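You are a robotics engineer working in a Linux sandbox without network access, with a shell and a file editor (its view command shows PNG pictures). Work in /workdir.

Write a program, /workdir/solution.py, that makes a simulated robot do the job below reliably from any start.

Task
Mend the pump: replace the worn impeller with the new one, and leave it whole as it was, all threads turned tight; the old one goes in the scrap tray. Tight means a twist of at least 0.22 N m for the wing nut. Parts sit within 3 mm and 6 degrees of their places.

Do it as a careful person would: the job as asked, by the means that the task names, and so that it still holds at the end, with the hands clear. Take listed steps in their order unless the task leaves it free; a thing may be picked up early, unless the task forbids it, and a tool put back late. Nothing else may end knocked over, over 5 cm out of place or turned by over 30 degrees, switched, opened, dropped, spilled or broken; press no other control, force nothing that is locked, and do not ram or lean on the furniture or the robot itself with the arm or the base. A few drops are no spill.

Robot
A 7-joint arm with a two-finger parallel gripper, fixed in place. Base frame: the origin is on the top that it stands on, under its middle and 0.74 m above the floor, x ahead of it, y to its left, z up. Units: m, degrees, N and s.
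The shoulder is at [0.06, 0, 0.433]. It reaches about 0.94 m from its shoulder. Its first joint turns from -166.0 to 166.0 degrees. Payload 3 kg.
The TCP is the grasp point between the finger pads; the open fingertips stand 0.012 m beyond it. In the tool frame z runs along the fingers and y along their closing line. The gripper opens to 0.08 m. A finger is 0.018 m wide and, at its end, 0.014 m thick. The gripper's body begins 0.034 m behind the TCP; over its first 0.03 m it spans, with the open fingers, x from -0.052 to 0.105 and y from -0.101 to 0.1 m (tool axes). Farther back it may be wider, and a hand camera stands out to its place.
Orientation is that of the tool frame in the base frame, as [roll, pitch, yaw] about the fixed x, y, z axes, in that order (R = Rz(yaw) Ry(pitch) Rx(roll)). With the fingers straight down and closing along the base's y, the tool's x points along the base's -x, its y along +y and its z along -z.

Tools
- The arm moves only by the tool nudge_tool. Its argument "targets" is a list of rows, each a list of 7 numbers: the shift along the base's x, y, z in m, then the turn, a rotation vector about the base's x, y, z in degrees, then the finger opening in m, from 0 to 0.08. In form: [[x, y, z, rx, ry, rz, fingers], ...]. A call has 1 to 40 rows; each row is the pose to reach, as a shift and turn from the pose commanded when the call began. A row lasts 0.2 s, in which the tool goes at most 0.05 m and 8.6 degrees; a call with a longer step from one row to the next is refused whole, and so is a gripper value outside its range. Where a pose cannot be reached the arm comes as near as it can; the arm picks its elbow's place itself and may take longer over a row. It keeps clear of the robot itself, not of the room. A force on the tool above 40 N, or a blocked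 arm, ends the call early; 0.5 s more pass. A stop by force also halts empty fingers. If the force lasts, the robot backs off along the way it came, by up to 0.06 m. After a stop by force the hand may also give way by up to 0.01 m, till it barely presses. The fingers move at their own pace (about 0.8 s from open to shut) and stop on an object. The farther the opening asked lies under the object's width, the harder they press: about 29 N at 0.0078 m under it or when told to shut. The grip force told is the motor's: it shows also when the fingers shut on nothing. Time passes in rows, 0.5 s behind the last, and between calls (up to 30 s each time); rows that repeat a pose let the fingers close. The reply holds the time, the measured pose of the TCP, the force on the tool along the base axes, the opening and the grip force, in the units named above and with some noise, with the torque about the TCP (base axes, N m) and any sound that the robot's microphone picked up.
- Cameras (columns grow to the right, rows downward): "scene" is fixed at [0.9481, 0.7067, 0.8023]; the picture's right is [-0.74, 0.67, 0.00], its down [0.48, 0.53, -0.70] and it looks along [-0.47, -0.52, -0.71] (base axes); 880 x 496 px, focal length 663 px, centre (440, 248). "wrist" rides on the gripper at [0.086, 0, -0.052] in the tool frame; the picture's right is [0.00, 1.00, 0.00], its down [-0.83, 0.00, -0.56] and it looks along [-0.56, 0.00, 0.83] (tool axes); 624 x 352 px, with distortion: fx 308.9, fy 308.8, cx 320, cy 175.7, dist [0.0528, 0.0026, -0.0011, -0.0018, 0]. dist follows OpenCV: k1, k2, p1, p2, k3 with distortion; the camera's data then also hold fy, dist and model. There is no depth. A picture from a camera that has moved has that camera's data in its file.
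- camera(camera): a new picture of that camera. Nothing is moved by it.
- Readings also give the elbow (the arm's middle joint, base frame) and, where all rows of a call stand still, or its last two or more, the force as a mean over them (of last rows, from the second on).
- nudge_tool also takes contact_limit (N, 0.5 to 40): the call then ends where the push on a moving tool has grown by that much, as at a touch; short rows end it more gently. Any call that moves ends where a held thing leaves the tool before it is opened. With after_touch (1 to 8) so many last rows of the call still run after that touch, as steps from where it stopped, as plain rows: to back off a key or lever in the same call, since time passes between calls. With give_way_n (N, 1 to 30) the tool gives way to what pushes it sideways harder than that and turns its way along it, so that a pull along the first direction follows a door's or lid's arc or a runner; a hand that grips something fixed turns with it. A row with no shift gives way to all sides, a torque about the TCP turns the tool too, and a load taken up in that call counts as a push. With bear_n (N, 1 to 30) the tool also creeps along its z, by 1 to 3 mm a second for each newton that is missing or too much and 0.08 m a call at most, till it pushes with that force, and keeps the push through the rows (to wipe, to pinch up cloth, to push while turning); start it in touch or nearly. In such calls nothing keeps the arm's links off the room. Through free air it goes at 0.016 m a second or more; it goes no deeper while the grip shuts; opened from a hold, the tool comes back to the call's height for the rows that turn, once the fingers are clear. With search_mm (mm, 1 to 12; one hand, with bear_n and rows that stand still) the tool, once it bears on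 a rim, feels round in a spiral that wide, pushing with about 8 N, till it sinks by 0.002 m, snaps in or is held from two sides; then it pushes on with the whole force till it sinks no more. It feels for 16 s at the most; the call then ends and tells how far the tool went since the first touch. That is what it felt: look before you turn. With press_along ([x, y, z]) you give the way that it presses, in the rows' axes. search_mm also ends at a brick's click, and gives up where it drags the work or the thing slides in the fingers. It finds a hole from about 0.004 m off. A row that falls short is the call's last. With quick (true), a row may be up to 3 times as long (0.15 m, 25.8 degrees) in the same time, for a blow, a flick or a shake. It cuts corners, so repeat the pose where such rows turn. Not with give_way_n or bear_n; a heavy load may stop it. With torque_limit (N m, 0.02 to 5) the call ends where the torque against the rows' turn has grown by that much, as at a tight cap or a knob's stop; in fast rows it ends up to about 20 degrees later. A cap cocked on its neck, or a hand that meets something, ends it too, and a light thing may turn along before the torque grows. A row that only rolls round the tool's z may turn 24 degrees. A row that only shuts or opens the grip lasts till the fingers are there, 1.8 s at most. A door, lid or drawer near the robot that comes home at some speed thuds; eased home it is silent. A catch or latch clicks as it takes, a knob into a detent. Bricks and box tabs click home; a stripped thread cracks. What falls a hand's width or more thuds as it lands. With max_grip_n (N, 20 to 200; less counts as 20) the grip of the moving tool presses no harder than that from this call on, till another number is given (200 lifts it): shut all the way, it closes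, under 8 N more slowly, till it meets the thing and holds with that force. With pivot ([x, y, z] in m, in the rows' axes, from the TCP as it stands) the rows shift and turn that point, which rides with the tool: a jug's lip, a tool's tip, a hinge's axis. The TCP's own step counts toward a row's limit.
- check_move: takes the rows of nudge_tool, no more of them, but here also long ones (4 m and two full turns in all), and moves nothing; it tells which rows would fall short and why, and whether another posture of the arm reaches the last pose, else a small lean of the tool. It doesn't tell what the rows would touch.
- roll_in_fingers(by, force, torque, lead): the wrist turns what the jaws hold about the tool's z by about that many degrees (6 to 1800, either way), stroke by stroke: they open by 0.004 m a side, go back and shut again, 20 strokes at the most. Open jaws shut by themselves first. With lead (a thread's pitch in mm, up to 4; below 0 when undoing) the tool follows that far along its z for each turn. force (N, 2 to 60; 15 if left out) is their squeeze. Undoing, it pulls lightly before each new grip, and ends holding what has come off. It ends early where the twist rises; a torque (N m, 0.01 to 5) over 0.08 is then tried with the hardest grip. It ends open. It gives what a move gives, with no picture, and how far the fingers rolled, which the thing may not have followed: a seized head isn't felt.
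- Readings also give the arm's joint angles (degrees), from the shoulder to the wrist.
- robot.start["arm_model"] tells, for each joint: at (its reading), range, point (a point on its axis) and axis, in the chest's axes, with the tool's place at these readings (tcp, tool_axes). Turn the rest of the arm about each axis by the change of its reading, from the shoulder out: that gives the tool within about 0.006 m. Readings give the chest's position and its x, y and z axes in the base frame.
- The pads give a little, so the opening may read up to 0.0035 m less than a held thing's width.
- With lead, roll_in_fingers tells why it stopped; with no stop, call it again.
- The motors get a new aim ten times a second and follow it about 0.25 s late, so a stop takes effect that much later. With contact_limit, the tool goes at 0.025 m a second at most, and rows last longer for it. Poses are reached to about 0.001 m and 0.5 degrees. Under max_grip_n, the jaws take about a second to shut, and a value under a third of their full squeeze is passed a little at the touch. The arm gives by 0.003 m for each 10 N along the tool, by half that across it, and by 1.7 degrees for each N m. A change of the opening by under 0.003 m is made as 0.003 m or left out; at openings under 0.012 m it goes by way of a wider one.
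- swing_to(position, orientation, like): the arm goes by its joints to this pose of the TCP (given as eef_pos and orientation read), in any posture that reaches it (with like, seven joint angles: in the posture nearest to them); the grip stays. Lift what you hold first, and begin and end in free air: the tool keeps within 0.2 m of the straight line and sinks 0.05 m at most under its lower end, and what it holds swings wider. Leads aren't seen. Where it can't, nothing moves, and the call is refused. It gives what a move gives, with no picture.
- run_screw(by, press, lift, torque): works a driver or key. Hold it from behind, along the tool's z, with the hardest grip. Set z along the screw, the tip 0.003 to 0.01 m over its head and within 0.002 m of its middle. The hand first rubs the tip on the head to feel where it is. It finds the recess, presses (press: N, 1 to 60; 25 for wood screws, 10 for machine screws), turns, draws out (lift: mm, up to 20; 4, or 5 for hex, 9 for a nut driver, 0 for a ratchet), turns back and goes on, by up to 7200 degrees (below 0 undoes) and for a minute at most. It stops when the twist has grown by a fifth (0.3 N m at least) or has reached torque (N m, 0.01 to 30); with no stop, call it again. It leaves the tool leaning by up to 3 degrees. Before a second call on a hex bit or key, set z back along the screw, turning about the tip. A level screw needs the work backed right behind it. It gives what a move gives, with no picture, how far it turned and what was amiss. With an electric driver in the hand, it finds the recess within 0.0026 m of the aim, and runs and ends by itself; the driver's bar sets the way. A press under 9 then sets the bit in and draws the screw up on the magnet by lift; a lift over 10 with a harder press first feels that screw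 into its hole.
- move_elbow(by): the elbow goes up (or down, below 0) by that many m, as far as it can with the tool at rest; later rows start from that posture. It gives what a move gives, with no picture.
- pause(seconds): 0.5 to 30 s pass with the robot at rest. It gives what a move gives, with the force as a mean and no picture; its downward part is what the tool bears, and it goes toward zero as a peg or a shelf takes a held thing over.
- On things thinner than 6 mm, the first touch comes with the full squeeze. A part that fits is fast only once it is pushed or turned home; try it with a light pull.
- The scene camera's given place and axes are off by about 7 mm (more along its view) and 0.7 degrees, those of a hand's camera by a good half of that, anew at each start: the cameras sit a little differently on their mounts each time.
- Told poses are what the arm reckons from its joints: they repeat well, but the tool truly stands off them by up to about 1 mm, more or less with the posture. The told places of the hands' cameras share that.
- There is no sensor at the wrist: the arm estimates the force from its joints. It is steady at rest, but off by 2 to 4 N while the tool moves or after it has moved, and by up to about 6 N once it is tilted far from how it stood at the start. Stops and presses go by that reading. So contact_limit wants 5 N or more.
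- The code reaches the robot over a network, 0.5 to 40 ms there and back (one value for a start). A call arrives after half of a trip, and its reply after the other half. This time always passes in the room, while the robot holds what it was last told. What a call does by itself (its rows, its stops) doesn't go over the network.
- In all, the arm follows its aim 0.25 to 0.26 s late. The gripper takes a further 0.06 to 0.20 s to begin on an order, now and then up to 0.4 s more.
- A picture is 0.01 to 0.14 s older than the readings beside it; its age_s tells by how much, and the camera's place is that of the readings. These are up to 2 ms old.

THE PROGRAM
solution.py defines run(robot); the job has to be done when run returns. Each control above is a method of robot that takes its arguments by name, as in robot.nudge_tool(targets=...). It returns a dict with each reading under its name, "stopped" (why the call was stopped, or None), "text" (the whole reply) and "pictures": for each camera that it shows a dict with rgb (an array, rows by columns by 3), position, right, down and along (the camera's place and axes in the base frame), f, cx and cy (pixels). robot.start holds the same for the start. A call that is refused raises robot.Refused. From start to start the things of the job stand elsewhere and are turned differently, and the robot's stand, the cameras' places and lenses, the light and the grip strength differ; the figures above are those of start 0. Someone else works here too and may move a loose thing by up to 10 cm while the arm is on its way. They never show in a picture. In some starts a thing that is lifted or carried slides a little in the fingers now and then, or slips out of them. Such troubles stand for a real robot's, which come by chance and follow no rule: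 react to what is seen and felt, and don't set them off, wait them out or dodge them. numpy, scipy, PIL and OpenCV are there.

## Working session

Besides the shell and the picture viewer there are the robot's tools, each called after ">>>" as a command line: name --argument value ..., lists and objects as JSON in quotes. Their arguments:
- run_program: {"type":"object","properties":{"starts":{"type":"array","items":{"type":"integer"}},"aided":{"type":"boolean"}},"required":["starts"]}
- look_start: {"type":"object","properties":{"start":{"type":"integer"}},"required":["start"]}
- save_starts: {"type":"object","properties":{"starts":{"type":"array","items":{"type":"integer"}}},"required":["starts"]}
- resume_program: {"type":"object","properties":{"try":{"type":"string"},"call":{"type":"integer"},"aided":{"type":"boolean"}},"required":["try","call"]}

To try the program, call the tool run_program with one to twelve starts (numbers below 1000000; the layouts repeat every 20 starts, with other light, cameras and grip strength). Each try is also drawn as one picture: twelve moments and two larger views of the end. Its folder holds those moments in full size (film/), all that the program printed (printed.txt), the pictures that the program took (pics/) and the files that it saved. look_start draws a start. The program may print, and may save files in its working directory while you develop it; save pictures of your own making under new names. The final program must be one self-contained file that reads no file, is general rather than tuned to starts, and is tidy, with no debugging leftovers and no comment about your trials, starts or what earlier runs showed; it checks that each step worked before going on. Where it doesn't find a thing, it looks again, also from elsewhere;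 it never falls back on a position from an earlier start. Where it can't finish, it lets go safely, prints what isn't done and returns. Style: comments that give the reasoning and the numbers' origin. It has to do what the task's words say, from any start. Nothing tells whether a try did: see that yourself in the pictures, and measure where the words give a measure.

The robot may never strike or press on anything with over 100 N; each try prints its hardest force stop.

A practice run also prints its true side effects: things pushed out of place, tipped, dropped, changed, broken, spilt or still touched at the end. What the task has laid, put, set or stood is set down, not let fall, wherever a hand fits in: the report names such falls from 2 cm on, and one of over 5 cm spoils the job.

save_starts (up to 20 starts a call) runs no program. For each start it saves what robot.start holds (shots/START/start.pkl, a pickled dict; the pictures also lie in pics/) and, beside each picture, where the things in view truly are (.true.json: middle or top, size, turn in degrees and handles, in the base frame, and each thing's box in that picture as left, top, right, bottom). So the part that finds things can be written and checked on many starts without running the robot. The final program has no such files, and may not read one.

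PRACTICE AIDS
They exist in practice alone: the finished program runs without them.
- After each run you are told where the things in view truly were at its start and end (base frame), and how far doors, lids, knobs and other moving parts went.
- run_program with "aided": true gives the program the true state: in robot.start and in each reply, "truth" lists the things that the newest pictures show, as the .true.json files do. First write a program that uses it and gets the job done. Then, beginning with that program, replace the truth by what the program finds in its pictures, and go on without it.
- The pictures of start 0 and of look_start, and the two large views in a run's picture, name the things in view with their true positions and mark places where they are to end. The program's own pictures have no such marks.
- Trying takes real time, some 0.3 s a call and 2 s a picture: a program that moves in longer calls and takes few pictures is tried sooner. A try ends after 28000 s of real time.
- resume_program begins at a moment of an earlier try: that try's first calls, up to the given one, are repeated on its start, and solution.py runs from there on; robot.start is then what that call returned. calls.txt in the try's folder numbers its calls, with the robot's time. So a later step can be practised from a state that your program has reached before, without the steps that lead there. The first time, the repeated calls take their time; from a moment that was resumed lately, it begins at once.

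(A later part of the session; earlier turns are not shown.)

```bash
cd /workdir/dev && cat p7_job.py hooks.py build.sh lg.py lib.py
```

```text
# ---------------------------------------------------------------- the job

PITCH = 0.001      # of the studs' thread
WINGS = 22.5       # the hub's flats lie this far from the wings
STROKE = (-45.0, 135.0)   # the half turn in the middle of the wrist's range
TIGHT = 0.35       # N m; 0.22 is asked, and the reading is unsure by some 0.05


class Job:
    def __init__(self, robot):
        self.arm = Arm(robot)
        self.bench = Bench(self.arm)
        self.hands = Hands(self.arm, self.bench)
        self.nuts = [wing_nut(f"{place} wing nut") for place in ("first", "second", "third")]
        self.yoke = Part("yoke", YOKE, 0.0231, 0.044, 0.021, range(0, 360, 30))   # held by its knob
        self.cup = Part("cup", CUP, 0.0578, 0.075, 0.028, range(30, 360, 60))     # the fingers pass between the posts
        self.worn, self.new = impeller("worn impeller"), impeller("new impeller")

    def steps(self):
        return ([("look round", self.look_round)]
                + [(f"take off the {nut.name}", partial(self.undo, nut)) for nut in self.nuts]
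                + [("take off the yoke", self.take_off_yoke), ("take off the cup", self.take_off_cup),
                   ("put the worn impeller in the scrap tray", self.scrap_worn)]
                + [(f"fit the {part.name}", partial(self.fit, part)) for part in (self.new, self.cup, self.yoke)]
                + [(f"tighten the {nut.name}", partial(self.do_up, nut)) for nut in self.nuts])

    def look_round(self):
        bench = self.bench
        above, close = bench.survey()
        for part, seat, angle in ((self.cup, CUP_SEAT, 0), (self.yoke, YOKE_SEAT, STUD_ANGLES[0])):
            part.pose = part.seat = bench.pump @ Pose(UP * seat, spin(angle))
        for nut, angle in zip(self.nuts, STUD_ANGLES):
            nut.pose = nut.seat = NUT.turned(close, bench.pump @ Pose(STUD_CIRCLE * heading(angle) + UP * NUT_SEAT))
        pictures = [above[0], above[3], close[3], close[0], bench.scene()]
        bench.locate(bench.tray, bench.pump.p, pictures)
        bench.locate(self.new, bench.pump.p, pictures)

    # -- taking apart

    def reach_for(self, part, grip):
        """Take hold of a part that sits on the pump."""
        arm = self.arm
        arm.jaws(part.opening)
        self.bench.go(grip.moved(UP * 0.035))
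        arm.settle(grip.moved(UP * 0.035))
        if not arm.feel_to(grip):
            raise Trouble(f"the fingers do not get round the {part.name}")
        arm.settle(grip)
        if not self.hands.close_on(part):
            part.in_hand = None
            raise Trouble(f"the {part.name} is not between the fingers")

    def draw_off(self, part):
        """Draw the held part straight off its seat. Where it binds, it is rocked a little about its axis."""
        arm = self.arm
        clear = Pose(arm.p + UP * 0.035, arm.pose.R)
        arm.carrying = True
        for rock in (2, -4, 4, -2, 0):
            if not arm.line(clear, 0.002, contact_limit=25):
                return
            arm.roll(rock)
        raise Trouble(f"the {part.name} does not come off")

    def lift_off(self, part):
        grips = [part.grip(part.pose.yaw + yaw) for yaw in part.yaws]
        self.reach_for(part, min(grips, key=lambda q: abs(wrist_turn(q) - 45)))
        self.draw_off(part)

    def take_off_yoke(self):
        self.lift_off(self.yoke)
        self.bench.clamped = False
        self.hands.park(self.yoke, [self.cup])

    def take_off_cup(self):
        self.lift_off(self.cup)
        self.hands.park(self.cup)

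    def scrap_worn(self):
        arm, bench, worn = self.arm, self.bench, self.worn
        seat, pictures = bench.pump @ Pose(UP * IMPELLER_SEAT), []
        for turn, lean in ((0, 30), (60, 0)):
            bench.go(view(seat.p, 0.17, bearing(seat.p) + turn, lean))
            pictures.append(bench.picture())
        # The new one goes on the shaft's flats as the worn one comes off them.
        worn.pose = self.new.seat = IMPELLER.turned(pictures, seat)
        self.lift_off(worn)
        for _ in range(5):
            before = bench.tray.pose
            grip = self.grip_in_tray()
            bench.go(Pose(at_height(grip.p, 0.2), grip.R))
            if not bench.sighted(bench.tray, bench.picture(), before.p, 0.15):
                bench.locate(bench.tray, before.p)
            elif flat_distance(before.p, bench.tray.pose.p) < 0.008:
                if self.hands.set_down(worn, grip):
                    return
                bench.locate(bench.tray, before.p)
        raise Trouble("the worn impeller could not be set down in the tray")

    def grip_in_tray(self):
        """The hand pose that stands the worn impeller in the tray, as upright as the arm's reach allows."""
        tray, obstacles = self.bench.tray.pose, self.bench.obstacles()
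        for lean in (0, 8, 16, 24, 32):
            for x, y in sorted(((x, y) for x in (0, -0.02, 0.02, -0.035, 0.035) for y in (0, -0.015, 0.015)), key=np.linalg.norm):
                p = tray([x, y, TRAY_FLOOR + self.worn.grip_z])
                # Leaning with the camera outward, the fingers point away from the arm and reach further.
                for turn in (180, 150, 200) if lean else (0, 45, -45, 90, 180):
                    grip = hand(p, bearing(p) + turn, lean)
                    if room(grip, self.worn.opening, obstacles) > 0.006 and self.arm.kinematics.reaches(grip):
                        return grip
        raise Trouble("the scrap tray is out of reach")

    # -- the wing nuts

    def stroke_start(self, p, wings, way):
        """The wrist's turn for the longest stroke this way (1 undoes). The hand takes the flats that lie ahead
        of the wings, so that if the hub slips the wings soon bear on the fingers."""
        return STROKE[way < 0] + way * ((way * (wings - bearing(p) - STROKE[way < 0]) + WINGS + 10) % 180 - 10)

    def regrip(self, nut, way, z=None):
        arm = self.arm
        wings = (arm.pose @ nut.in_hand).yaw
        arm.jaws(nut.opening)
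        turn = self.stroke_start(arm.p, wings, way) - wrist_turn(arm.pose)
        arm.roll(turn)
        if z is not None:
            arm.settle(Pose(at_height(nut.seat.p, z), arm.pose.R))
        nut.pose = Pose(nut.pose.p, spin(arm.yaw - way * WINGS))
        if not self.hands.close_on(nut):
            raise Trouble(f"the {nut.name} is not between the fingers")

    def lifts(self):
        """Whether the held nut follows a light pull: 0.003 m is 10 N if it doesn't."""
        z = self.arm.p[2]
        self.arm.shift(UP * 0.003, rest=1)
        follows = self.arm.p[2] - z > 0.0019
        self.arm.shift(-UP * 0.003, rest=1)
        return follows

    def unscrew(self, nut, first_try=0):
        """Turn the held nut till it comes off. The thread is six turns long."""
        for stroke in range(30):
            self.arm.roll(STROKE[1] - wrist_turn(self.arm.pose), PITCH)
            if stroke >= first_try and self.lifts():
                nut.in_hand.p[2] = nut.grip_z
                self.draw_off(nut)
                return
            self.regrip(nut, 1)
        raise Trouble(f"the {nut.name} does not come off")

    def undo(self, nut):
        self.reach_for(nut, nut.grip(bearing(nut.pose.p) + self.stroke_start(nut.pose.p, nut.pose.yaw, 1)))
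        self.unscrew(nut, 10)
        self.hands.park(nut, [self.yoke, self.cup])

    def start_thread(self, nut):
        """Put the held nut on its stud and turn it till the thread holds it."""
        arm = self.arm
        on_thread = nut.seat.p[2] + nut.grip_z + 6 * PITCH   # the stud's plain tip stands 0.005 higher
        over = hand(at_height(nut.seat.p, on_thread + 0.016), bearing(nut.seat.p) + 180)
        self.bench.go(over)
        arm.settle(over)
        for search in (False, True, True):
            if not arm.lower(on_thread - 0.003):
                break
            if search or arm.p[2] > on_thread + 0.002:
                arm.shift(rest=2, bear_n=6, search_mm=3)
            arm.shift(-UP * 0.0015)
            arm.roll(STROKE[0] - wrist_turn(arm.pose), PITCH, step=15, torque_limit=0.3)
            arm.shift(UP * 0.0015)
            if not self.lifts():
                arm.carrying = False
                return True
            arm.rise(over.p[2])
            arm.roll(wrist_turn(over) - wrist_turn(arm.pose))
            arm.settle(over)
        return False

    def tighten(self):
        """Turn on in small steps, each worth 0.06 N m on a seated nut. False if it still runs free."""
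        twists = [0.0]
        for step in range(15):
            self.arm.roll(-4)
            twists.append(self.arm.twist())
            if np.mean(twists[-2:]) > TIGHT:
                return True
            if step >= 4 and np.mean(twists[-3:]) < 0.1:
                break
        return False

    def run_down(self, nut):
        """Turn the started nut to its seat and tight. Returns the turns that it took."""
        arm, turned = self.arm, 0.0
        for stroke in range(24):
            self.regrip(nut, -1, nut.seat.p[2] + nut.grip_z + 0.0005)
            start = wrist_turn(arm.pose)
            # The stop comes a quarter of a second late, so the strokes that may end on the seat are slow.
            stopped = arm.roll(STROKE[0] - start, PITCH, step=23 if turned < 4 else 10, torque_limit=0.28)
            turned += (start - wrist_turn(arm.pose)) / 360
            if stopped and self.tighten():
                return turned
        raise Trouble(f"the {nut.name} does not get tight")

    def do_up(self, nut):
        for _ in range(4):
            self.hands.take(nut)
            if self.start_thread(nut):
                if self.run_down(nut) > 4.3:
                    self.hands.let_go(nut)
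                    return
                self.regrip(nut, 1, nut.seat.p[2] + nut.grip_z + 0.005)   # tight too early: it sits askew
                self.unscrew(nut)
            self.hands.park(nut)
        raise Trouble(f"the {nut.name} does not run down its stud")

    # -- putting together

    def insert(self, part):
        """Lower the held part on to its seat. True if it went down."""
        arm = self.arm
        turns = sorted(np.arange(-180, 180, part.shape.period or 60), key=lambda turn: abs(wrap(turn)))
        grips = [part.seat.moved(turn=UP * turn) @ part.in_hand.inverse() for turn in turns]
        grips = [hand(q.p, hand_yaw(q)) for q in grips]
        grip = next(q for q in grips if -95 < wrist_turn(q) < 185)
        over = grip.moved(UP * 0.036)
        self.bench.go(over)
        arm.settle(over)
        # Caught on the studs or the shaft, it stands 0.018 too high or more. Less may be from sliding in the fingers.
        for turn in (0, 0, 3, -3, 7, -7):
            arm.lower(grip.p[2] - 0.003)
            if arm.p[2] > grip.p[2] + 0.002:
                arm.press(10)
            if arm.p[2] > grip.p[2] + 0.004:
                arm.shift(rest=2, bear_n=10, search_mm=3)
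                arm.lower(grip.p[2] - 0.003)
            if arm.p[2] < grip.p[2] + 0.011:
                arm.press(15)
                return True
            arm.rise(over.p[2])
            arm.settle(over.moved(turn=UP * turn))
        return False

    def height_error(self, part):
        """Push the part home with the fingertips. Returns how far its top then stands over where it belongs."""
        arm = self.arm
        top = part.seat.p[2] + part.shape.height + FINGERTIP
        arm.jaws(0.016 if part is self.new else 0.0)   # on either side of the shaft
        arm.line(Pose(at_height(arm.p, top + 0.012), arm.pose.R))
        arm.lower(top - 0.005)
        arm.press(20)
        error = arm.p[2] - top
        arm.rise(top + 0.03)
        return error

    def fit(self, part):
        for _ in range(4):
            self.hands.take(part)
            if self.insert(part):
                self.hands.let_go(part)
                error = self.height_error(part)
                if abs(error) < 0.0025:
                    self.bench.clamped = part is self.yoke
                    return
                part.pose = Pose(part.seat.p + UP * max(error, 0), spin(part.pose.yaw))
                self.lift_off(part)
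            self.hands.park(part)
        raise Trouble(f"the {part.name} does not go on to its seat")

    # -- the end

    def stand_back(self):
        """Set down what is still held, and take the hand away."""
        held = [part for part in (*self.nuts, self.yoke, self.cup, self.worn, self.new) if part.in_hand is not None]
        if self.arm.carrying and held:
            self.hands.park(held[0])
        self.arm.jaws(max(self.arm.opening, self.arm.width + 0.02 * (self.arm.width < 0.06)))
        self.arm.rise(0.25)


def run(robot):
    job = Job(robot)
    steps = job.steps()
    try:
        while steps:
            steps[0][1]()
            steps.pop(0)
        print("The pump is mended.")
    except (Trouble, robot.Refused) as trouble:
        print(f"Stopped: {trouble}. Not done: {'; '.join(name for name, _ in steps)}.")
    try:
        job.stand_back()
    except (Trouble, robot.Refused) as trouble:
        print(f"The hand could not be taken clear: {trouble}.")


# ================= practice only
import pickle, sys
_log = open('log.txt', 'w')
def log(*a):
    print(*a, file=_log); _log.flush()
_n = [0, 0]; _seen = set()
def _where():
    f = sys._getframe(2); names = []
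    while f and f.f_code.co_name != 'run' and len(names) < 9:
        if f.f_code.co_name not in ('call', 'shift', 'line', 'send', 'follow', '<listcomp>', '<genexpr>', '_call', '_camera'): names.append(f.f_code.co_name)
        f = f.f_back
    return '<'.join(names[:4])
class _Robot:
    def __init__(s, r): s._r = r; s.start = r.start; s.Refused = r.Refused; s.truth = r.start.get('truth'); s.last = r.start
    def __getattr__(s, name):
        def _call(**k):
            try: l = getattr(s._r, name)(**k)
            except s._r.Refused as e:
                log('REFUSED', name, _where(), str(e)[:200]); raise
            _n[0] += 1
            if name == 'camera':
                s.truth = l.get('truth')
                pickle.dump({'pic': l['pictures'][k['camera']], 'p': np.array(s.last['eef_pos']), 'R': Rot.from_euler('xyz', s.last['orientation'], degrees=True).as_matrix(), 'truth': l.get('truth'), 'w': s.last['width'], 'where': _where()}, open('c%04d.pkl' % _n[0], 'wb'))
                new = []
                for t in l.get('truth') or []:
                    key = (t['name'][:12], tuple(round(v * 1000) for v in t.get('centre') or t.get('top') or []), t.get('yaw'), t.get('tilt'))
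                    if key not in _seen: _seen.add(key); new.append('%s%s y%s t%s' % key)
                log(_n[0], 'PIC', k['camera'], _where(), *new); return l
            s.last = l
            known = ('time', 'eef_pos', 'orientation', 'contact_force', 'torque', 'width', 'finger_force', 'joint angles', 'elbow', 'chest position', 'chest axes', 'mean force', "joints allow a turn about the tool's z of")
            x = [x[:160] for x in l['text'].split('\n') if x.split(':')[0] not in known and x.strip()]
            H = Pose(l['eef_pos'], Rot.from_euler('xyz', l['orientation'], degrees=True).as_matrix())
            log(_n[0], '%.0fs' % l['time'], _where(), np.round(H.p * 1000, 1).tolist(), 'y%.1f l%.0f' % (wrap(hand_yaw(H)), hand_lean(H)), 'F', np.round(l.get('mean force') or l['contact_force']).astype(int).tolist(), 'T', l['torque'][2], 'w%.1f' % (l['width'] * 1000), 'j', [int(v) for v in l['joint angles'][3:]], {a: b for a, b in k.items() if a not in ('targets', 'max_grip_n')} or '', *x)
            return l
        return _call
_run = run
def run(robot):
    try: _run(_Robot(robot))
    except Exception as e:
        import traceback; log(traceback.format_exc()); print('CRASH', repr(e)[:150])

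def _trace(cls, name, show):
    f = getattr(cls, name)
    def g(self, *a, **k):
        r = f(self, *a, **k); log('   >>', name, show(self, r, *a)); return r
    setattr(cls, name, g)
_pp = lambda q: None if q is None else '%s y%.1f' % (np.round(q.p * 1000, 1).tolist(), q.yaw)
_trace(Hands, 'close_on', lambda s, r, p: (p.name, r, _pp(p.pose), np.round(p.in_hand.p * 1000, 1).tolist()))
_trace(Bench, 'locate', lambda s, r, p, *a: (p.name, _pp(p.pose)))
_trace(Bench, 'survey', lambda s, r: (_pp(s.pump), len(s.furniture)))
_trace(Hands, 'watch', lambda s, r, p, q: (p.name, r is not None, _pp(p.pose)))
_trace(Job, 'height_error', lambda s, r, p: (p.name, round(r * 1000, 1)))
_trace(Job, 'run_down', lambda s, r, p: (p.name, round(r, 2)))
_trace(Arm, 'twist', lambda s, r: round(r, 3))
#!/bin/sh
cd /workdir && cat dev/p[1-9]_*.py $1 dev/hooks.py > solution.py && python -c "import ast;ast.parse(open('solution.py').read())" && python -m pyflakes solution.py 2>/dev/null | head; wc -l solution.py
import sys,re
# lg.py run from to : compact view of a log
run,a,b=sys.argv[1],int(sys.argv[2]),int(sys.argv[3]); pat=sys.argv[4] if len(sys.argv)>4 else None
n=0
for l in open(f'/workdir/runs/{run}/log.txt'):
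    m=re.match(r'(\d+) ',l)
    if m: n=int(m.group(1))
    if not a<=n<=b: continue
    l=l.rstrip()
    l=re.sub(r'stops so far: \d+, the hardest at \d+ N','',l); l=re.sub(r'; the commanded pose.*?(got|one)','',l)
    l=l.replace('the force on the tool changed by as much as was asked','TOUCH').replace('stopped in row ','@').replace('<g<','<').replace("{'contact_limit': 7}",'').replace('np.float64','').replace('the torque grew by the amount asked','TORQUE').replace('wrist picture<','')
    if pat and not re.search(pat,l): continue
    print(l[:int(sys.argv[5]) if len(sys.argv)>5 else 210])
import glob, os, pickle, json
for _f in sorted(glob.glob('/workdir/dev/p[1-9]_*.py')): exec(compile(open(_f).read(), _f, 'exec'))
def load(f): return pickle.load(open(f, 'rb'))
def tr(d, name): return [t for t in d['truth'] if t['name'] == name]
def true_pump(truth):
    c = [t for t in truth if t['name'] == 'impeller cup'][0]
    return Pose(at_height(c['centre'], 0), spin(c['yaw'] - 180))
def draw(pic, items, sc=3, crop=None):
    im = cv2.resize(np.ascontiguousarray(pic.rgb[..., ::-1]), None, fx=sc, fy=sc, interpolation=cv2.INTER_CUBIC)
    allp = []
    for shape, pose in items:
        pts, _ = shape.outline(pic, pose); uv = (pic.project(pose(pts)) + 0.5) * sc - 0.5; allp.append(uv)
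        for u in uv: cv2.circle(im, tuple(np.round(u).astype(int)), 1, (0, 255, 0), -1)
        for u in (shape.edges(pic, pose, 2)[2] + 0.5) * sc - 0.5: cv2.circle(im, tuple(np.round(u).astype(int)), 1, (255, 0, 255), -1)
    if crop:
        c = np.vstack(allp); c = (c.min(0) + c.max(0)) / 2 if len(c) else np.array(im.shape[1::-1]) / 2
        im = cv2.getRectSubPix(im, (crop, crop), tuple(map(float, np.round(c))))
    return im
def sheet(ims, cols, out='/tmp/m1.png'):
    h = max(i.shape[0] for i in ims); w = max(i.shape[1] for i in ims); rows = (len(ims) + cols - 1) // cols
    W = np.zeros((rows * h, cols * w, 3), np.uint8)
    for k, i in enumerate(ims): W[k // cols * h:k // cols * h + i.shape[0], k % cols * w:k % cols * w + i.shape[1]] = i
    cv2.imwrite(out, W)
def cal010(s):
    d=load(f'/workdir/runs/010_start{s}/over0.pkl'); P=true_pump(d['truth']); pic=Picture(d['pic'])
    pics=[pic]+[Picture(load(f'/workdir/runs/010_start{s}/cal{k}.pkl')['pic'],white=pic.white) for k in range(4)]
    q0,_=YOKE.fit(pics[:1],Pose(at_height(P.p,0.093),spin(P.yaw+30)))
    m,q,qual=calibrate(pics,YOKE,q0)
    return m,pic.white,P,q,pics
def survey_of(run):
    fs=sorted(glob.glob(f'/workdir/runs/{run}/c*.pkl')); ds=[load(f) for f in fs[:14]]
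    k=[i for i,d in enumerate(ds) if 'survey' in d['where'] and 'find_pump' not in d['where']][:9]
    P=true_pump(ds[k[0]]['truth']); w=Picture(ds[0]['pic']).white
    pics=[Picture(ds[i]['pic'],white=w) for i in k]
    q0,_=YOKE.fit(pics[:4],Pose(at_height(P.p,0.093),spin(P.yaw+30)))
    m,q,share=calibrate(pics,YOKE,q0)
    return m,w,P,q,pics,[ds[i] for i in k],share
```

```bash
cd /workdir && ls runs | tail -8; ls runs/013_start0 | head -30; python dev/lg.py 013_start0 0 2000 | tail -40
```

```text
011_start7
011_start8
011_start9
012_start0
012_start1
012_start15
013_start0
013_start1
c0004.pkl
c0007.pkl
c0010.pkl
c0013.pkl
c0016.pkl
c0019.pkl
c0022.pkl
c0025.pkl
c0028.pkl
c0031.pkl
c0032.pkl
c0100.pkl
c0176.pkl
c0254.pkl
c0273.pkl
c0297.pkl
c0308.pkl
c0312.pkl
c0327.pkl
c0330.pkl
c0342.pkl
c0353.pkl
c0365.pkl
c0375.pkl
c0386.pkl
c0390.pkl
c0398.pkl
c0410.pkl
c0419.pkl
c0431.pkl
449 706s press<insert<fit [480.0, 170.0, 89.6] y149.6 l0 F [0, -2, 2] T 0.11 w44.9 j [141, -23, 9, -109]
450 707s press<insert<fit [480.0, 169.8, 87.7] y149.6 l0 F [0, -2, 4] T 0.1 w44.9 j [141, -23, 8, -109]
451 708s press<insert<fit [480.3, 169.6, 84.5] y149.6 l0 F [2, -2, 1] T -0.01 w44.9 j [140, -23, 8, -109]
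452 709s press<insert<fit [480.2, 169.6, 83.0] y149.6 l0 F [0, -3, 5] T -0.06 w44.9 j [140, -23, 8, -109]
453 710s press<insert<fit [480.2, 169.6, 83.0] y149.7 l0 F [-1, -4, 9] T -0.03 w44.9 j [140, -23, 8, -109]
454 711s press<insert<fit [480.2, 169.6, 83.0] y149.7 l0 F [1, -2, 1] T -0.04 w44.9 j [140, -23, 8, -109]
455 713s press<insert<fit [480.4, 169.7, 82.8] y149.7 l0 F [-2, -5, 9] T -0.1 w44.9 j [140, -24, 8, -109]
456 714s press<insert<fit [480.3, 169.7, 82.8] y149.7 l0 F [0, -1, 0] T 0.06 w44.9 j [140, -24, 8, -109]
457 715s jaws<let_go<fit [480.3, 169.7, 82.8] y149.7 l0 F [1, -1, -1] T 0.08 w60.1 j [140, -24, 8, -109]
458 716s rise<let_go<fit [479.8, 169.6, 132.7] y149.7 l0 F [2, -1, 0] T 0.01 w60.1 j [143, -20, 14, -112]
459 717s jaws<height_error<fit [479.8, 169.5, 132.5] y149.7 l0 F [2, -1, 0] T 0.0 w16.2 j [143, -20, 14, -112]
460 718s height_error<fit [480.1, 169.3, 110.3] y149.7 l0 F [0, -2, -1] T 0.12 w16.2 j [142, -23, 11, -110]
461 720s feel_to<lower<height_error<g [479.7, 169.9, 98.3] y149.7 l0 F [1, -2, 1] T 0.04 w16.2 j [141, -24, 10, -109]   @8: the force on the tool passed its limit at 40 N (the readings are from after the stop)
462 721s feel_to<lower<height_error<g [479.5, 170.0, 98.3] y149.7 l0 F [1, -1, 0] T 0.06 w16.2 j [141, -24, 10, -109]   @2: TOUCH
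463 722s press<height_error<fit [479.6, 170.0, 98.2] y149.7 l0 F [-3, -4, 18] T 0.1 w16.2 j [141, -24, 10, -109]  
464 723s press<height_error<fit [479.3, 170.0, 98.2] y149.7 l0 F [1, -1, 0] T 0.06 w16.2 j [141, -24, 10, -109]  
465 724s rise<height_error<fit [479.7, 170.0, 127.9] y149.7 l0 F [2, -1, -2] T 0.17 w16.2 j [143, -22, 13, -111]  
   >> height_error ('new impeller', (0.2))
466 726s jaws<take<fit [479.9, 169.9, 127.7] y149.7 l0 F [2, -1, -2] T 0.12 w79.9 j [143, -22, 13, -111]  
467 726s rise<travel<go<watch [479.5, 169.7, 159.7] y149.7 l0 F [1, -2, -1] T -0.03 w79.9 j [145, -18, 17, -114]  
468 731s travel<go<watch<g [676.2, 125.6, 160.3] y11.0 l0 F [0, -2, -1] T -0.04 w79.9 j [108, 11, 35, -6]  
469 732s travel<go<watch<g [675.9, 124.5, 78.1] y11.2 l0 F [0, -1, 0] T 0.12 w79.9 j [104, 12, 28, -7]  
470 PIC watch<take new impeller(480, 170, 76) y120.0 t0
   >> watch ('cup', True, '[676.5, 124.8, 0.0] y-18.9')
471 738s travel<go<watch<g [676.1, 124.9, 77.9] y-168.8 l0 F [1, -2, -1] T 0.02 w79.9 j [102, -36, 33, -157]  
472 739s travel<go<watch<g [676.4, 125.3, 78.4] y-169.1 l0 F [1, -1, -2] T 0.04 w79.9 j [104, -10, 27, -173] {'by': 0.2} out of reach, approached as far as the arm can: row 1 
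473 740s travel<go<watch<g [675.7, 124.3, 78.4] y-169.1 l-0 F [1, -2, -1] T -0.02 w79.9 j [104, -10, 28, -172]  
474 PIC watch<take
   >> watch ('cup', True, '[675.7, 124.8, 0.0] y-18.9')
475 741s jaws<take<fit [675.9, 124.3, 77.2] y-168.6 l-0 F [0, -1, -1] T 0.07 w74.9 j [104, -10, 28, -173]  
476 745s feel_to<take<fit [676.0, 125.0, 28.4] y-169.0 l0 F [-1, -2, -2] T 0.08 w74.9 j [100, -10, 24, -173]  
477 746s settle<take<fit [676.0, 125.0, 28.4] y-169.0 l0 F [-1, -1, -2] T 0.09 w74.9 j [100, -10, 24, -173]  
478 747s settle<take<fit [676.7, 124.5, 27.4] y-169.0 l-0 F [0, -1, -2] T 0.19 w74.9 j [100, -10, 25, -172]  
479 748s settle<take<fit [676.0, 125.0, 28.3] y-169.0 l0 F [0, -2, -1] T 0.14 w74.9 j [100, -10, 24, -173]  
480 749s jaws<close_on<take [676.0, 125.0, 28.3] y-169.0 l0 F [0, -2, 0] T 0.15 w57.8 j [100, -10, 24, -173]  
   >> close_on ('cup', True, '[676.2, 124.8, 0.0] y-18.9', [0.0, 0.0, 28.3])
481 751s rise<travel<go<insert [675.3, 124.6, 117.4] y-169.0 l0 F [1, -2, -2] T 0.15 w0.0 j [107, -8, 30, -174]   @4: the held thing left the tool
482 752s rise<travel<go<insert [675.4, 124.6, 117.4] y-169.0 l0 F [1, -2, -2] T 0.1 w0.0 j [107, -8, 30, -174] {'seconds': 0.8} 
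483 753s jaws<stand_back [675.4, 124.6, 117.3] y-169.0 l0 F [1, -2, -2] T 0.07 w20.1 j [107, -8, 30, -174]  
484 754s rise<stand_back [675.5, 124.7, 250.4] y-169.0 l0 F [1, -1, -1] T -0.08 w20.1 j [109, -6, 43, -175]  
```

```bash
cd /workdir && python dev/lg.py 013_start1 0 2000 'start_thread|run_down|tighten' 170 | grep -v 'twist<' | sed -n 1,75p
```

```text
488 764s rise<travel<go<start_thread [685.8, 70.3, 159.7] y-36.8 l-0 F [1, 0, -1] T 0.02 w14.1 j [107, 22, 37, 28]
489 771s travel<go<start_thread<do_up [528.7, 97.3, 160.0] y-168.5 l0 F [2, -1, 0] T -0.04 w14.1 j [139, -22, 21, -163]
490 772s travel<go<start_thread<do_up [529.5, 97.9, 135.7] y-167.9 l0 F [1, 0, 1] T 0.07 w14.1 j [138, -25, 18, -161]
491 773s settle<start_thread<do_up [528.4, 96.9, 136.7] y-167.9 l-0 F [1, 0, 1] T -0.16 w14.1 j [138, -24, 18, -162]
492 774s settle<start_thread<do_up [528.9, 98.8, 135.6] y-168.5 l0 F [1, 0, 0] T 0.05 w14.1 j [138, -25, 18, -161]
493 774s settle<start_thread<do_up [528.6, 97.8, 135.8] y-167.9 l-0 F [0, 0, 1] T -0.04 w14.1 j [138, -24, 18, -162]
494 777s feel_to<lower<start_thread<do_up [528.1, 98.0, 121.0] y-167.9 l-0 F [0, -1, 1] T 0.09 w14.1 j [137, -26, 16, -161]  @10: TOUCH
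495 778s feel_to<lower<start_thread<do_up [528.1, 98.0, 121.0] y-167.9 l-0 F [-1, 1, 1] T 0.11 w14.1 j [137, -26, 16, -161] {'seconds': 0.8}
496 779s feel_to<lower<start_thread<do_up [528.2, 98.0, 121.0] y-168.2 l-0 F [0, 0, 1] T -0.03 w14.1 j [137, -26, 17, -161]  @3: TOUCH
497 781s feel_to<lower<start_thread<do_up [528.1, 98.1, 121.1] y-168.2 l-0 F [1, -1, 1] T -0.01 w14.1 j [137, -26, 17, -160] {'seconds': 0.8}
498 781s start_thread<do_up [528.1, 98.1, 121.1] y-168.1 l-0 F [1, -1, 3] T 0.0 w14.1 j [137, -26, 17, -160]
499 786s roll<start_thread<do_up [528.5, 98.0, 120.5] y-33.1 l-0 F [-1, 0, 6] T 0.01 w13.9 j [137, 37, 18, 17] {'torque_limit': 0.3}
500 786s start_thread<do_up [528.5, 98.0, 120.5] y-33.2 l-0 F [1, 0, 0] T 0.03 w13.9 j [137, 37, 18, 17]
501 787s lifts<start_thread<do_up [528.5, 98.0, 120.6] y-33.2 l-0 F [4, 1, -8] T 0.03 w13.9 j [137, 37, 18, 17]
502 788s lifts<start_thread<do_up [528.5, 98.0, 120.6] y-33.2 l-0 F [1, 0, 0] T 0.02 w13.9 j [137, 37, 18, 17]
503 789s jaws<regrip<run_down<g [528.5, 98.0, 120.6] y-33.2 l-0 F [1, 1, 0] T 0.05 w42.0 j [137, 37, 18, 17]
504 791s roll<regrip<run_down<g [528.9, 97.7, 120.7] y101.8 l0 F [0, 0, -1] T -0.06 w42.0 j [138, 0, 14, -89]
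505 792s settle<regrip<run_down<g [528.8, 97.8, 114.3] y101.6 l0 F [1, -1, 1] T 0.0 w42.0 j [138, 0, 13, -89]
507 796s roll<run_down<do_up [528.4, 98.2, 113.9] y-33.1 l-0 F [1, 0, -1] T -0.01 w14.3 j [136, 38, 18, 17] {'torque_limit': 0.28}
508 797s jaws<regrip<run_down<g [528.4, 98.2, 113.9] y-33.0 l-0 F [1, 0, -1] T 0.03 w42.2 j [136, 38, 18, 17]
509 799s roll<regrip<run_down<g [528.6, 97.3, 113.8] y147.1 l-0 F [0, -1, 1] T 0.07 w42.2 j [138, -14, 14, -124]
510 800s settle<regrip<run_down<g [528.6, 97.9, 115.0] y146.9 l-0 F [0, -1, 0] T 0.09 w42.2 j [138, -14, 14, -124]
511 801s settle<regrip<run_down<g [528.3, 97.8, 113.9] y146.9 l-0 F [0, -1, 0] T -0.05 w42.2 j [138, -14, 14, -124]
512 802s settle<regrip<run_down<g [529.4, 98.5, 114.8] y147.4 l-0 F [0, -1, 1] T -0.22 w42.2 j [138, -14, 14, -124]
514 804s roll<run_down<do_up [528.7, 97.6, 114.4] y126.1 l-0 F [0, 0, 0] T 0.04 w14.1 j [138, -9, 14, -107] {'torque_limit': 0.28} @3: TORQUE
515 805s roll<tighten<run_down<g [528.7, 97.6, 114.3] y122.1 l-0 F [1, -1, 0] T -0.02 w14.1 j [138, -8, 14, -104]
522 812s roll<tighten<run_down<g [528.7, 97.5, 114.3] y118.3 l-0 F [0, -1, 0] T 0.15 w14.1 j [138, -7, 14, -101]
529 819s roll<tighten<run_down<g [528.6, 97.5, 114.3] y114.2 l-0 F [0, -1, 0] T -0.1 w14.1 j [138, -6, 14, -98]
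536 826s roll<tighten<run_down<g [528.6, 97.5, 114.3] y110.2 l-0 F [1, -1, 1] T 0.08 w14.1 j [138, -4, 14, -95]
543 833s roll<tighten<run_down<g [528.6, 97.5, 114.3] y106.2 l-0 F [0, 0, -1] T 0.14 w14.1 j [138, -3, 13, -92]
550 840s jaws<regrip<run_down<g [528.6, 97.4, 114.3] y106.2 l-0 F [1, 0, -1] T 0.12 w42.0 j [138, -3, 13, -92]
551 841s roll<regrip<run_down<g [528.6, 97.4, 114.3] y106.2 l-0 F [1, 0, -1] T 0.12 w42.0 j [138, -3, 13, -92]
552 842s settle<regrip<run_down<g [528.6, 97.4, 114.3] y106.2 l-0 F [1, 0, 0] T 0.13 w42.0 j [138, -3, 13, -92]
553 842s settle<regrip<run_down<g [528.8, 98.9, 114.3] y106.2 l-0 F [1, 0, 0] T 0.01 w42.0 j [138, -3, 14, -91]
554 843s settle<regrip<run_down<g [528.7, 97.5, 115.5] y106.2 l-0 F [1, 1, 0] T -0.03 w42.0 j [138, -3, 14, -92]
556 847s roll<run_down<do_up [528.1, 98.4, 114.9] y-33.7 l-0 F [-3, 4, 0] T 0.0 w14.1 j [136, 38, 18, 17] {'torque_limit': 0.28}
557 848s jaws<regrip<run_down<g [528.1, 98.4, 114.9] y-33.5 l-0 F [1, 0, 0] T 0.03 w42.0 j [136, 38, 18, 17]
558 851s roll<regrip<run_down<g [528.8, 97.4, 114.8] y146.6 l-0 F [1, -1, 1] T 0.24 w42.0 j [137, -16, 15, -122]
559 852s settle<regrip<run_down<g [528.8, 97.5, 114.8] y146.4 l-0 F [1, -1, 1] T 0.25 w42.0 j [137, -16, 15, -122]
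560 853s settle<regrip<run_down<g [528.8, 97.5, 114.8] y146.4 l-0 F [1, -1, 1] T 0.25 w42.0 j [137, -16, 15, -122]
561 854s settle<regrip<run_down<g [528.3, 98.4, 113.7] y146.9 l-0 F [0, 0, 0] T 0.01 w42.0 j [137, -16, 15, -122]
563 858s roll<run_down<do_up [528.5, 97.8, 113.3] y-33.1 l-0 F [1, 0, 0] T 0.12 w14.3 j [136, 38, 17, 17] {'torque_limit': 0.28}
564 859s jaws<regrip<run_down<g [528.4, 97.8, 113.2] y-33.1 l-0 F [0, 0, 0] T 0.12 w42.2 j [136, 38, 17, 17]
565 861s roll<regrip<run_down<g [528.5, 98.0, 113.4] y147.0 l-0 F [-1, 0, 0] T -0.09 w42.2 j [137, -17, 15, -122]
566 862s settle<regrip<run_down<g [528.5, 98.1, 114.4] y146.8 l-0 F [-1, 0, -1] T -0.01 w42.2 j [137, -16, 15, -122]
568 866s roll<run_down<do_up [528.3, 98.2, 114.0] y-33.3 l-0 F [-2, -3, 1] T 0.0 w14.3 j [136, 38, 17, 16] {'torque_limit': 0.28}
569 868s jaws<regrip<run_down<g [528.3, 98.1, 114.0] y-32.9 l-0 F [0, -2, 0] T 0.04 w42.2 j [136, 38, 17, 16]
570 870s roll<regrip<run_down<g [529.0, 97.5, 113.8] y146.9 l-0 F [1, 0, -1] T -0.11 w42.2 j [137, -15, 15, -124]
571 871s settle<regrip<run_down<g [528.4, 98.3, 114.9] y146.7 l-0 F [1, 0, 0] T -0.07 w42.2 j [138, -14, 15, -123]
572 872s settle<regrip<run_down<g [528.9, 97.9, 114.5] y146.7 l-0 F [2, 1, -2] T -0.11 w42.2 j [137, -14, 15, -123]
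574 876s roll<run_down<do_up [528.2, 98.0, 113.8] y-33.1 l-0 F [-2, 2, -1] T -0.03 w14.3 j [136, 38, 17, 16] {'torque_limit': 0.28}
575 877s jaws<regrip<run_down<g [528.8, 97.3, 113.8] y-33.1 l-0 F [0, 0, -1] T -0.02 w42.2 j [136, 38, 17, 16]
576 879s roll<regrip<run_down<g [528.8, 97.7, 113.5] y147.2 l-0 F [-1, 0, -1] T -0.09 w42.2 j [137, -15, 15, -124]
577 880s settle<regrip<run_down<g [528.7, 97.8, 114.6] y147.0 l-0 F [-1, 0, 0] T -0.07 w42.2 j [137, -15, 15, -124]
579 885s roll<run_down<do_up [527.9, 98.2, 114.0] y-33.6 l-1 F [-2, 2, 1] T -0.17 w14.1 j [136, 37, 17, 17] {'torque_limit': 0.28}
580 886s jaws<regrip<run_down<g [528.3, 98.0, 114.2] y-33.1 l-1 F [0, 0, 0] T 0.0 w42.0 j [136, 37, 17, 17]
581 888s roll<regrip<run_down<g [529.0, 97.7, 114.4] y146.3 l-1 F [0, 0, 0] T 0.0 w42.0 j [137, -14, 15, -124]
583 891s roll<run_down<do_up [527.9, 98.5, 114.0] y-33.5 l-0 F [-4, 0, 0] T -0.03 w14.1 j [136, 38, 17, 17] {'torque_limit': 0.28}
584 893s jaws<regrip<run_down<g [527.9, 98.5, 113.9] y-33.8 l-0 F [0, -1, 0] T 0.07 w42.0 j [136, 38, 17, 17]
585 895s roll<regrip<run_down<g [528.5, 98.3, 114.0] y147.2 l-1 F [0, 0, -1] T -0.04 w42.0 j [137, -16, 15, -123]
586 896s settle<regrip<run_down<g [528.6, 97.7, 114.2] y147.0 l-1 F [1, 0, -2] T -0.04 w42.0 j [137, -16, 15, -122]
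588 900s roll<run_down<do_up [528.0, 98.4, 113.6] y-33.6 l-0 F [-3, 2, 2] T -0.09 w14.3 j [136, 39, 17, 16] {'torque_limit': 0.28}
589 902s jaws<regrip<run_down<g [528.0, 98.4, 113.5] y-33.6 l-0 F [0, -1, 1] T -0.1 w42.2 j [136, 39, 17, 16]
590 904s roll<regrip<run_down<g [528.8, 97.6, 114.0] y146.7 l-0 F [0, 0, 0] T 0.08 w42.2 j [137, -16, 15, -122]
591 905s settle<regrip<run_down<g [528.8, 97.7, 114.0] y146.5 l-0 F [0, 0, 0] T 0.08 w42.2 j [137, -16, 15, -122]
592 906s settle<regrip<run_down<g [529.0, 97.7, 114.9] y147.0 l-0 F [0, 0, 1] T 0.17 w42.2 j [137, -16, 15, -122]
593 907s settle<regrip<run_down<g [528.6, 98.2, 114.7] y146.5 l-0 F [-1, -1, 0] T 0.01 w42.2 j [137, -16, 15, -122]
595 910s roll<run_down<do_up [528.1, 98.1, 113.9] y-33.0 l-0 F [0, 0, 0] T -0.16 w14.1 j [136, 39, 17, 16] {'torque_limit': 0.28}
596 912s jaws<regrip<run_down<g [528.1, 98.0, 113.9] y-33.0 l-0 F [1, 0, 0] T -0.13 w42.0 j [136, 39, 17, 16]
597 914s roll<regrip<run_down<g [528.2, 98.0, 113.7] y147.0 l-0 F [0, -1, -1] T -0.08 w42.0 j [137, -16, 15, -122]
598 915s settle<regrip<run_down<g [528.7, 97.2, 114.8] y146.8 l-0 F [0, -1, 0] T 0.0 w42.0 j [137, -16, 15, -122]
599 916s settle<regrip<run_down<g [529.6, 98.3, 114.7] y147.3 l-0 F [0, -1, 0] T -0.08 w42.0 j [137, -16, 15, -123]
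600 916s settle<regrip<run_down<g [527.9, 97.5, 114.5] y146.8 l-0 F [0, -1, 0] T 0.06 w42.0 j [138, -16, 15, -122]
602 922s roll<run_down<do_up [528.5, 97.8, 114.1] y-33.2 l-0 F [1, 1, 1] T 0.11 w14.3 j [136, 39, 17, 16] {'torque_limit': 0.28}
603 923s jaws<regrip<run_down<g [528.5, 97.8, 114.1] y-33.2 l-0 F [0, 0, 0] T 0.11 w42.2 j [136, 39, 17, 16]
```

```bash
cd /workdir && python dev/lg.py 013_start1 600 2000 'run_down|tighten|>> twist' 150 | grep -v 'twist<' | grep -v 'settle<' | grep -v 'jaws<' | grep -v 'roll<regrip' | cut -c1-150 | sed -n 1,120p
```

```text
602 922s roll<run_down<do_up [528.5, 97.8, 114.1] y-33.2 l-0 F [1, 1, 1] T 0.11 w14.3 j [136, 39, 17, 16] {'torque_limit': 0.28}
609 934s roll<run_down<do_up [528.4, 98.1, 114.0] y-33.0 l-0 F [1, -1, 0] T 0.17 w14.3 j [136, 37, 17, 17] {'torque_limit': 0.28}
615 942s roll<run_down<do_up [528.3, 97.9, 114.4] y137.5 l-0 F [1, -1, -1] T 0.07 w14.7 j [138, -12, 15, -116] {'torque_limit': 0.28} @2: TORQUE
616 942s roll<tighten<run_down<g [528.3, 97.9, 114.4] y134.8 l-0 F [-1, -2, 0] T 0.74 w14.9 j [138, -12, 14, -114]
   >> twist 0.7
623 950s roll<tighten<run_down<g [528.1, 98.0, 114.4] y131.7 l-0 F [-1, -2, 1] T 1.47 w16.2 j [138, -11, 14, -111]
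   >> twist 1.427
   >> run_down ('first wing nut', 5.35)
663 1011s roll<run_down<do_up [430.9, 98.3, 114.5] y-30.6 l-0 F [-2, 3, 0] T -0.07 w14.3 j [151, 50, 8, 7] {'torque_limit': 0.28}
667 1019s roll<run_down<do_up [431.0, 98.2, 114.1] y-31.0 l-0 F [-2, 3, 0] T 0.0 w14.3 j [151, 49, 8, 8] {'torque_limit': 0.28}
674 1028s roll<run_down<do_up [430.5, 98.6, 113.5] y-30.6 l0 F [-4, 2, 1] T -0.03 w14.3 j [151, 49, 8, 8] {'torque_limit': 0.28}
679 1036s roll<run_down<do_up [430.9, 98.4, 113.9] y-30.8 l0 F [-2, 4, -1] T 0.0 w14.1 j [152, 48, 8, 9] {'torque_limit': 0.28}
686 1047s roll<run_down<do_up [430.4, 98.5, 114.7] y-30.4 l0 F [-5, 3, 2] T -0.06 w14.1 j [152, 46, 8, 10] {'torque_limit': 0.28}
693 1057s roll<run_down<do_up [431.3, 97.9, 114.5] y-30.9 l0 F [0, 4, 0] T 0.1 w14.3 j [152, 46, 8, 10] {'torque_limit': 0.28}
700 1068s roll<run_down<do_up [431.1, 98.3, 113.2] y-30.5 l0 F [-1, 1, 0] T 0.1 w14.1 j [152, 46, 8, 10] {'torque_limit': 0.28}
707 1077s roll<run_down<do_up [431.3, 98.0, 114.2] y-30.6 l0 F [-1, -2, 1] T 0.14 w14.3 j [152, 46, 7, 10] {'torque_limit': 0.28}
711 1084s roll<run_down<do_up [430.8, 98.3, 113.8] y-30.5 l0 F [-4, 1, 1] T 0.04 w14.1 j [152, 48, 8, 9] {'torque_limit': 0.28}
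718 1095s roll<run_down<do_up [431.4, 98.2, 113.7] y91.5 l0 F [-1, 0, -1] T 0.12 w14.3 j [155, 1, 4, -77] {'torque_limit': 0.28} @7: TORQUE
719 1096s roll<tighten<run_down<g [431.4, 98.2, 113.7] y88.0 l0 F [-1, 0, -1] T -0.09 w14.3 j [155, 2, 4, -75]
   >> twist -0.095
726 1102s roll<tighten<run_down<g [431.4, 98.2, 113.7] y83.8 l0 F [0, 0, 0] T 0.07 w14.3 j [155, 4, 4, -72]
   >> twist 0.06
733 1110s roll<tighten<run_down<g [431.4, 98.2, 113.7] y80.0 l0 F [0, 1, 0] T -0.13 w14.3 j [155, 5, 4, -69]
   >> twist -0.142
740 1116s roll<tighten<run_down<g [431.4, 98.2, 113.6] y75.8 l0 F [-1, -1, 0] T 0.1 w14.3 j [155, 7, 4, -66]
   >> twist 0.098
747 1123s roll<tighten<run_down<g [431.4, 98.2, 113.6] y71.8 l0 F [0, 0, 0] T 0.07 w14.3 j [155, 9, 4, -63]
   >> twist 0.062
760 1138s roll<run_down<do_up [431.0, 98.2, 113.9] y-30.4 l0 F [-1, 2, 1] T 0.05 w14.1 j [152, 46, 7, 10] {'torque_limit': 0.28}
764 1149s roll<run_down<do_up [431.3, 98.1, 113.9] y-20.3 l0 F [2, 0, 0] T -0.21 w14.3 j [152, 43, 7, 2] {'torque_limit': 0.28} @19: TORQUE
765 1150s roll<tighten<run_down<g [431.1, 98.2, 113.9] y-23.7 l0 F [0, -1, 0] T 0.18 w14.3 j [152, 44, 7, 5]
   >> twist 0.142
772 1157s roll<tighten<run_down<g [431.1, 98.2, 113.9] y-27.5 l0 F [0, -1, 0] T 0.2 w14.3 j [152, 45, 7, 8]
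   >> twist 0.123
779 1164s roll<tighten<run_down<g [431.1, 98.2, 113.9] y-31.7 l-0 F [0, -1, 0] T 0.23 w14.3 j [152, 46, 7, 11]
   >> twist 0.143
786 1171s roll<tighten<run_down<g [431.1, 98.3, 113.8] y-35.4 l0 F [1, -2, 0] T 0.26 w14.3 j [152, 47, 7, 14]
   >> twist 0.183
793 1178s roll<tighten<run_down<g [431.2, 98.2, 113.8] y-39.2 l0 F [1, -1, 0] T 0.5 w14.7 j [152, 47, 8, 17]
   >> twist 0.463
800 1185s roll<tighten<run_down<g [431.4, 98.1, 113.8] y-42.3 l-0 F [0, -2, -1] T 1.05 w15.1 j [152, 48, 8, 20]
   >> twist 0.94
   >> run_down ('second wing nut', 5.3)
845 1253s roll<run_down<do_up [479.7, 14.0, 113.4] y-43.2 l0 F [-1, 0, 0] T -0.13 w14.3 j [145, 47, 13, 9] {'torque_limit': 0.28}
850 1261s roll<run_down<do_up [479.4, 14.5, 114.1] y-43.7 l0 F [-3, 1, 0] T -0.2 w14.3 j [145, 48, 13, 9] {'torque_limit': 0.28}
855 1269s roll<run_down<do_up [479.5, 14.6, 114.0] y-43.5 l0 F [-4, -1, 0] T -0.08 w14.3 j [145, 47, 13, 10] {'torque_limit': 0.28}
862 1279s roll<run_down<do_up [479.8, 14.0, 114.2] y-43.1 l0 F [1, -1, 0] T 0.02 w14.3 j [145, 47, 13, 9] {'torque_limit': 0.28}
867 1287s roll<run_down<do_up [479.3, 14.2, 113.7] y-43.5 l0 F [-5, 1, 1] T -0.08 w14.1 j [145, 47, 13, 10] {'torque_limit': 0.28}
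874 1296s roll<run_down<do_up [479.9, 13.5, 114.4] y78.7 l0 F [0, 1, -1] T -0.02 w14.3 j [149, 8, 8, -82] {'torque_limit': 0.28} @4: TORQUE
875 1297s roll<tighten<run_down<g [479.8, 13.5, 114.4] y74.7 l0 F [0, -1, -1] T -0.08 w14.3 j [149, 9, 8, -79]
   >> twist -0.092
882 1304s roll<tighten<run_down<g [479.8, 13.5, 114.3] y70.7 l0 F [0, 2, 0] T 0.0 w14.3 j [149, 10, 8, -77]
   >> twist -0.012
889 1311s roll<tighten<run_down<g [479.7, 13.5, 114.3] y66.6 l0 F [0, 0, 1] T 0.03 w14.3 j [149, 12, 8, -74]
   >> twist 0.018
896 1318s roll<tighten<run_down<g [479.7, 13.6, 114.3] y62.5 l0 F [-2, 0, 0] T 0.03 w14.3 j [148, 13, 8, -71]
   >> twist 0.017
903 1325s roll<tighten<run_down<g [479.7, 13.6, 114.3] y58.5 l0 F [0, 0, 0] T -0.08 w14.3 j [148, 15, 8, -68]
   >> twist -0.093
914 1337s roll<run_down<do_up [480.1, 13.6, 113.9] y-43.0 l0 F [-1, 2, -2] T 0.05 w14.3 j [145, 46, 13, 10] {'torque_limit': 0.28}
919 1345s roll<run_down<do_up [479.7, 14.4, 113.9] y-43.8 l0 F [-4, 1, -1] T -0.03 w14.1 j [145, 47, 13, 10] {'torque_limit': 0.28}
926 1354s roll<run_down<do_up [479.7, 14.2, 113.5] y-43.3 l0 F [1, 0, 0] T 0.07 w14.3 j [146, 46, 12, 10] {'torque_limit': 0.28}
931 1362s roll<run_down<do_up [479.6, 13.8, 114.1] y14.0 l0 F [0, 1, -1] T 0.03 w14.3 j [147, 31, 10, -35] {'torque_limit': 0.28} @6: TORQUE
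932 1363s roll<tighten<run_down<g [479.6, 13.8, 114.1] y10.6 l0 F [0, 1, -2] T -0.08 w14.3 j [147, 32, 10, -33]
   >> twist -0.083
939 1370s roll<tighten<run_down<g [479.6, 13.9, 114.1] y6.6 l0 F [0, 0, -1] T -0.13 w14.3 j [147, 33, 10, -29]
   >> twist -0.137
946 1377s roll<tighten<run_down<g [479.6, 13.9, 114.1] y2.3 l0 F [0, 1, 0] T -0.11 w14.3 j [147, 34, 10, -26]
   >> twist -0.137
953 1384s roll<tighten<run_down<g [479.6, 13.9, 114.1] y-1.6 l0 F [0, 1, 0] T -0.08 w14.3 j [147, 35, 10, -23]
   >> twist -0.09
960 1391s roll<tighten<run_down<g [479.6, 13.9, 114.1] y-5.4 l0 F [0, 0, -1] T -0.07 w14.1 j [147, 36, 10, -20]
   >> twist -0.073
971 1403s roll<run_down<do_up [480.3, 13.6, 114.5] y-43.1 l0 F [-1, 1, 0] T 0.02 w14.1 j [146, 45, 12, 10] {'torque_limit': 0.28}
975 1412s roll<run_down<do_up [479.4, 14.2, 113.8] y-43.4 l0 F [-4, 2, 0] T 0.03 w14.1 j [146, 46, 12, 10] {'torque_limit': 0.28}
982 1424s roll<run_down<do_up [479.9, 13.9, 113.8] y-42.9 l0 F [-2, 2, 0] T 0.31 w14.3 j [145, 47, 13, 9] {'torque_limit': 0.28}
987 1431s roll<run_down<do_up [480.4, 13.4, 114.3] y131.3 l0 F [0, -2, -2] T 0.22 w14.3 j [149, -12, 8, -120] {'torque_limit': 0.28} @3: TORQUE
988 1432s roll<tighten<run_down<g [480.1, 13.7, 114.3] y127.7 l0 F [0, 0, -2] T 0.19 w14.5 j [149, -11, 7, -117]
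   >> twist 0.145
995 1439s roll<tighten<run_down<g [479.9, 13.9, 114.3] y124.5 l0 F [-1, -1, -1] T 0.68 w14.9 j [149, -10, 7, -115]
   >> twist 0.632
   >> run_down ('third wing nut', 5.29)
```

```bash
cd /workdir && ls runs/013_start1 | grep -v '^c[0-9]'; sed -n 1,6p runs/013_start1/calls.txt | cut -c1-400; grep -h 'commanded' runs/013_start1/log.txt | sed 's/.*\] //' | cut -c1-220 | sed 's/[0-9]\+/N/g' | sort | uniq -c | sort -rn | head; grep -h 'out of reach' runs/01[123]*/log.txt | sed 's/.*\] //' | cut -c1-220 | sed 's/[0-9]\+/N/g' | sort | uniq -c | sort -rn | head -5; cat dev/pm.py dev/mont.py; nproc; free -g
```

```text
calls.txt
film
film.png
log.txt
pics
printed.txt
solution.py
1 2.0 s nudge_tool
2 2.9 s nudge_tool
3 2.9 s camera
4 4.2 s nudge_tool
5 5.1 s nudge_tool
6 5.1 s camera
     33 {'contact_limit': N} stopped in row N: the force on the tool changed by as much as was asked; the commanded pose now lies on the row's line, as far along as the tool got
      7 {'torque_limit': N.N} stopped in row N: the torque grew by the amount asked; the commanded pose is now the measured one
     23 {'by': N.N} out of reach, approached as far as the arm can: row N
      1 {'by': N.N} out of reach, approached as far as the arm can: row N stops so far: N, the hardest at N N
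import sys,cv2,numpy as np,pickle
# pm.py out cols scale pkl...
out,cols,sc=sys.argv[1],int(sys.argv[2]),float(sys.argv[3])
ims=[]
for f in sys.argv[4:]:
    crop=None
    if ':' in f:
        f,c=f.split(':'); crop=list(map(int,c.split(',')))
    im=np.ascontiguousarray(pickle.load(open(f,'rb'))['pic']['rgb'][...,::-1])
    if crop: im=im[crop[1]:crop[3],crop[0]:crop[2]]
    im=cv2.resize(im,None,fx=sc,fy=sc,interpolation=cv2.INTER_CUBIC if sc>1 else cv2.INTER_AREA)
    cv2.putText(im,'/'.join(f.split('/')[-2:])[-34:],(3,12),0,0.42,(0,255,0),1)
    ims.append(im)
h=max(i.shape[0] for i in ims);w=max(i.shape[1] for i in ims)
rows=(len(ims)+cols-1)//cols
W=np.zeros((rows*h,cols*w,3),np.uint8)
for k,i in enumerate(ims): W[k//cols*h:k//cols*h+i.shape[0],k%cols*w:k%cols*w+i.shape[1]]=i
cv2.imwrite(out,W)
import sys,cv2,numpy as np
# mont.py out cols scale files...
out,cols,sc=sys.argv[1],int(sys.argv[2]),float(sys.argv[3])
ims=[]
for f in sys.argv[4:]:
    crop=None
    if ':' in f:
        f,c=f.split(':'); crop=list(map(int,c.split(',')))
    im=cv2.imread(f)
    if crop: im=im[crop[1]:crop[3],crop[0]:crop[2]]
    im=cv2.resize(im,None,fx=sc,fy=sc,interpolation=cv2.INTER_CUBIC if sc>1 else cv2.INTER_AREA)
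    cv2.putText(im,'/'.join(f.split('/')[-2:])[-34:],(3,12),0,0.42,(0,255,0),1)
    ims.append(im)
h=max(i.shape[0] for i in ims);w=max(i.shape[1] for i in ims)
rows=(len(ims)+cols-1)//cols
W=np.zeros((rows*h,cols*w,3),np.uint8)
for k,i in enumerate(ims): W[k//cols*h:k//cols*h+i.shape[0],k%cols*w:k%cols*w+i.shape[1]]=i
cv2.imwrite(out,W)
2
               total        used        free      shared  buff/cache   available
Mem:               3           0           3           0           0           3
Swap:              0           0           0
```

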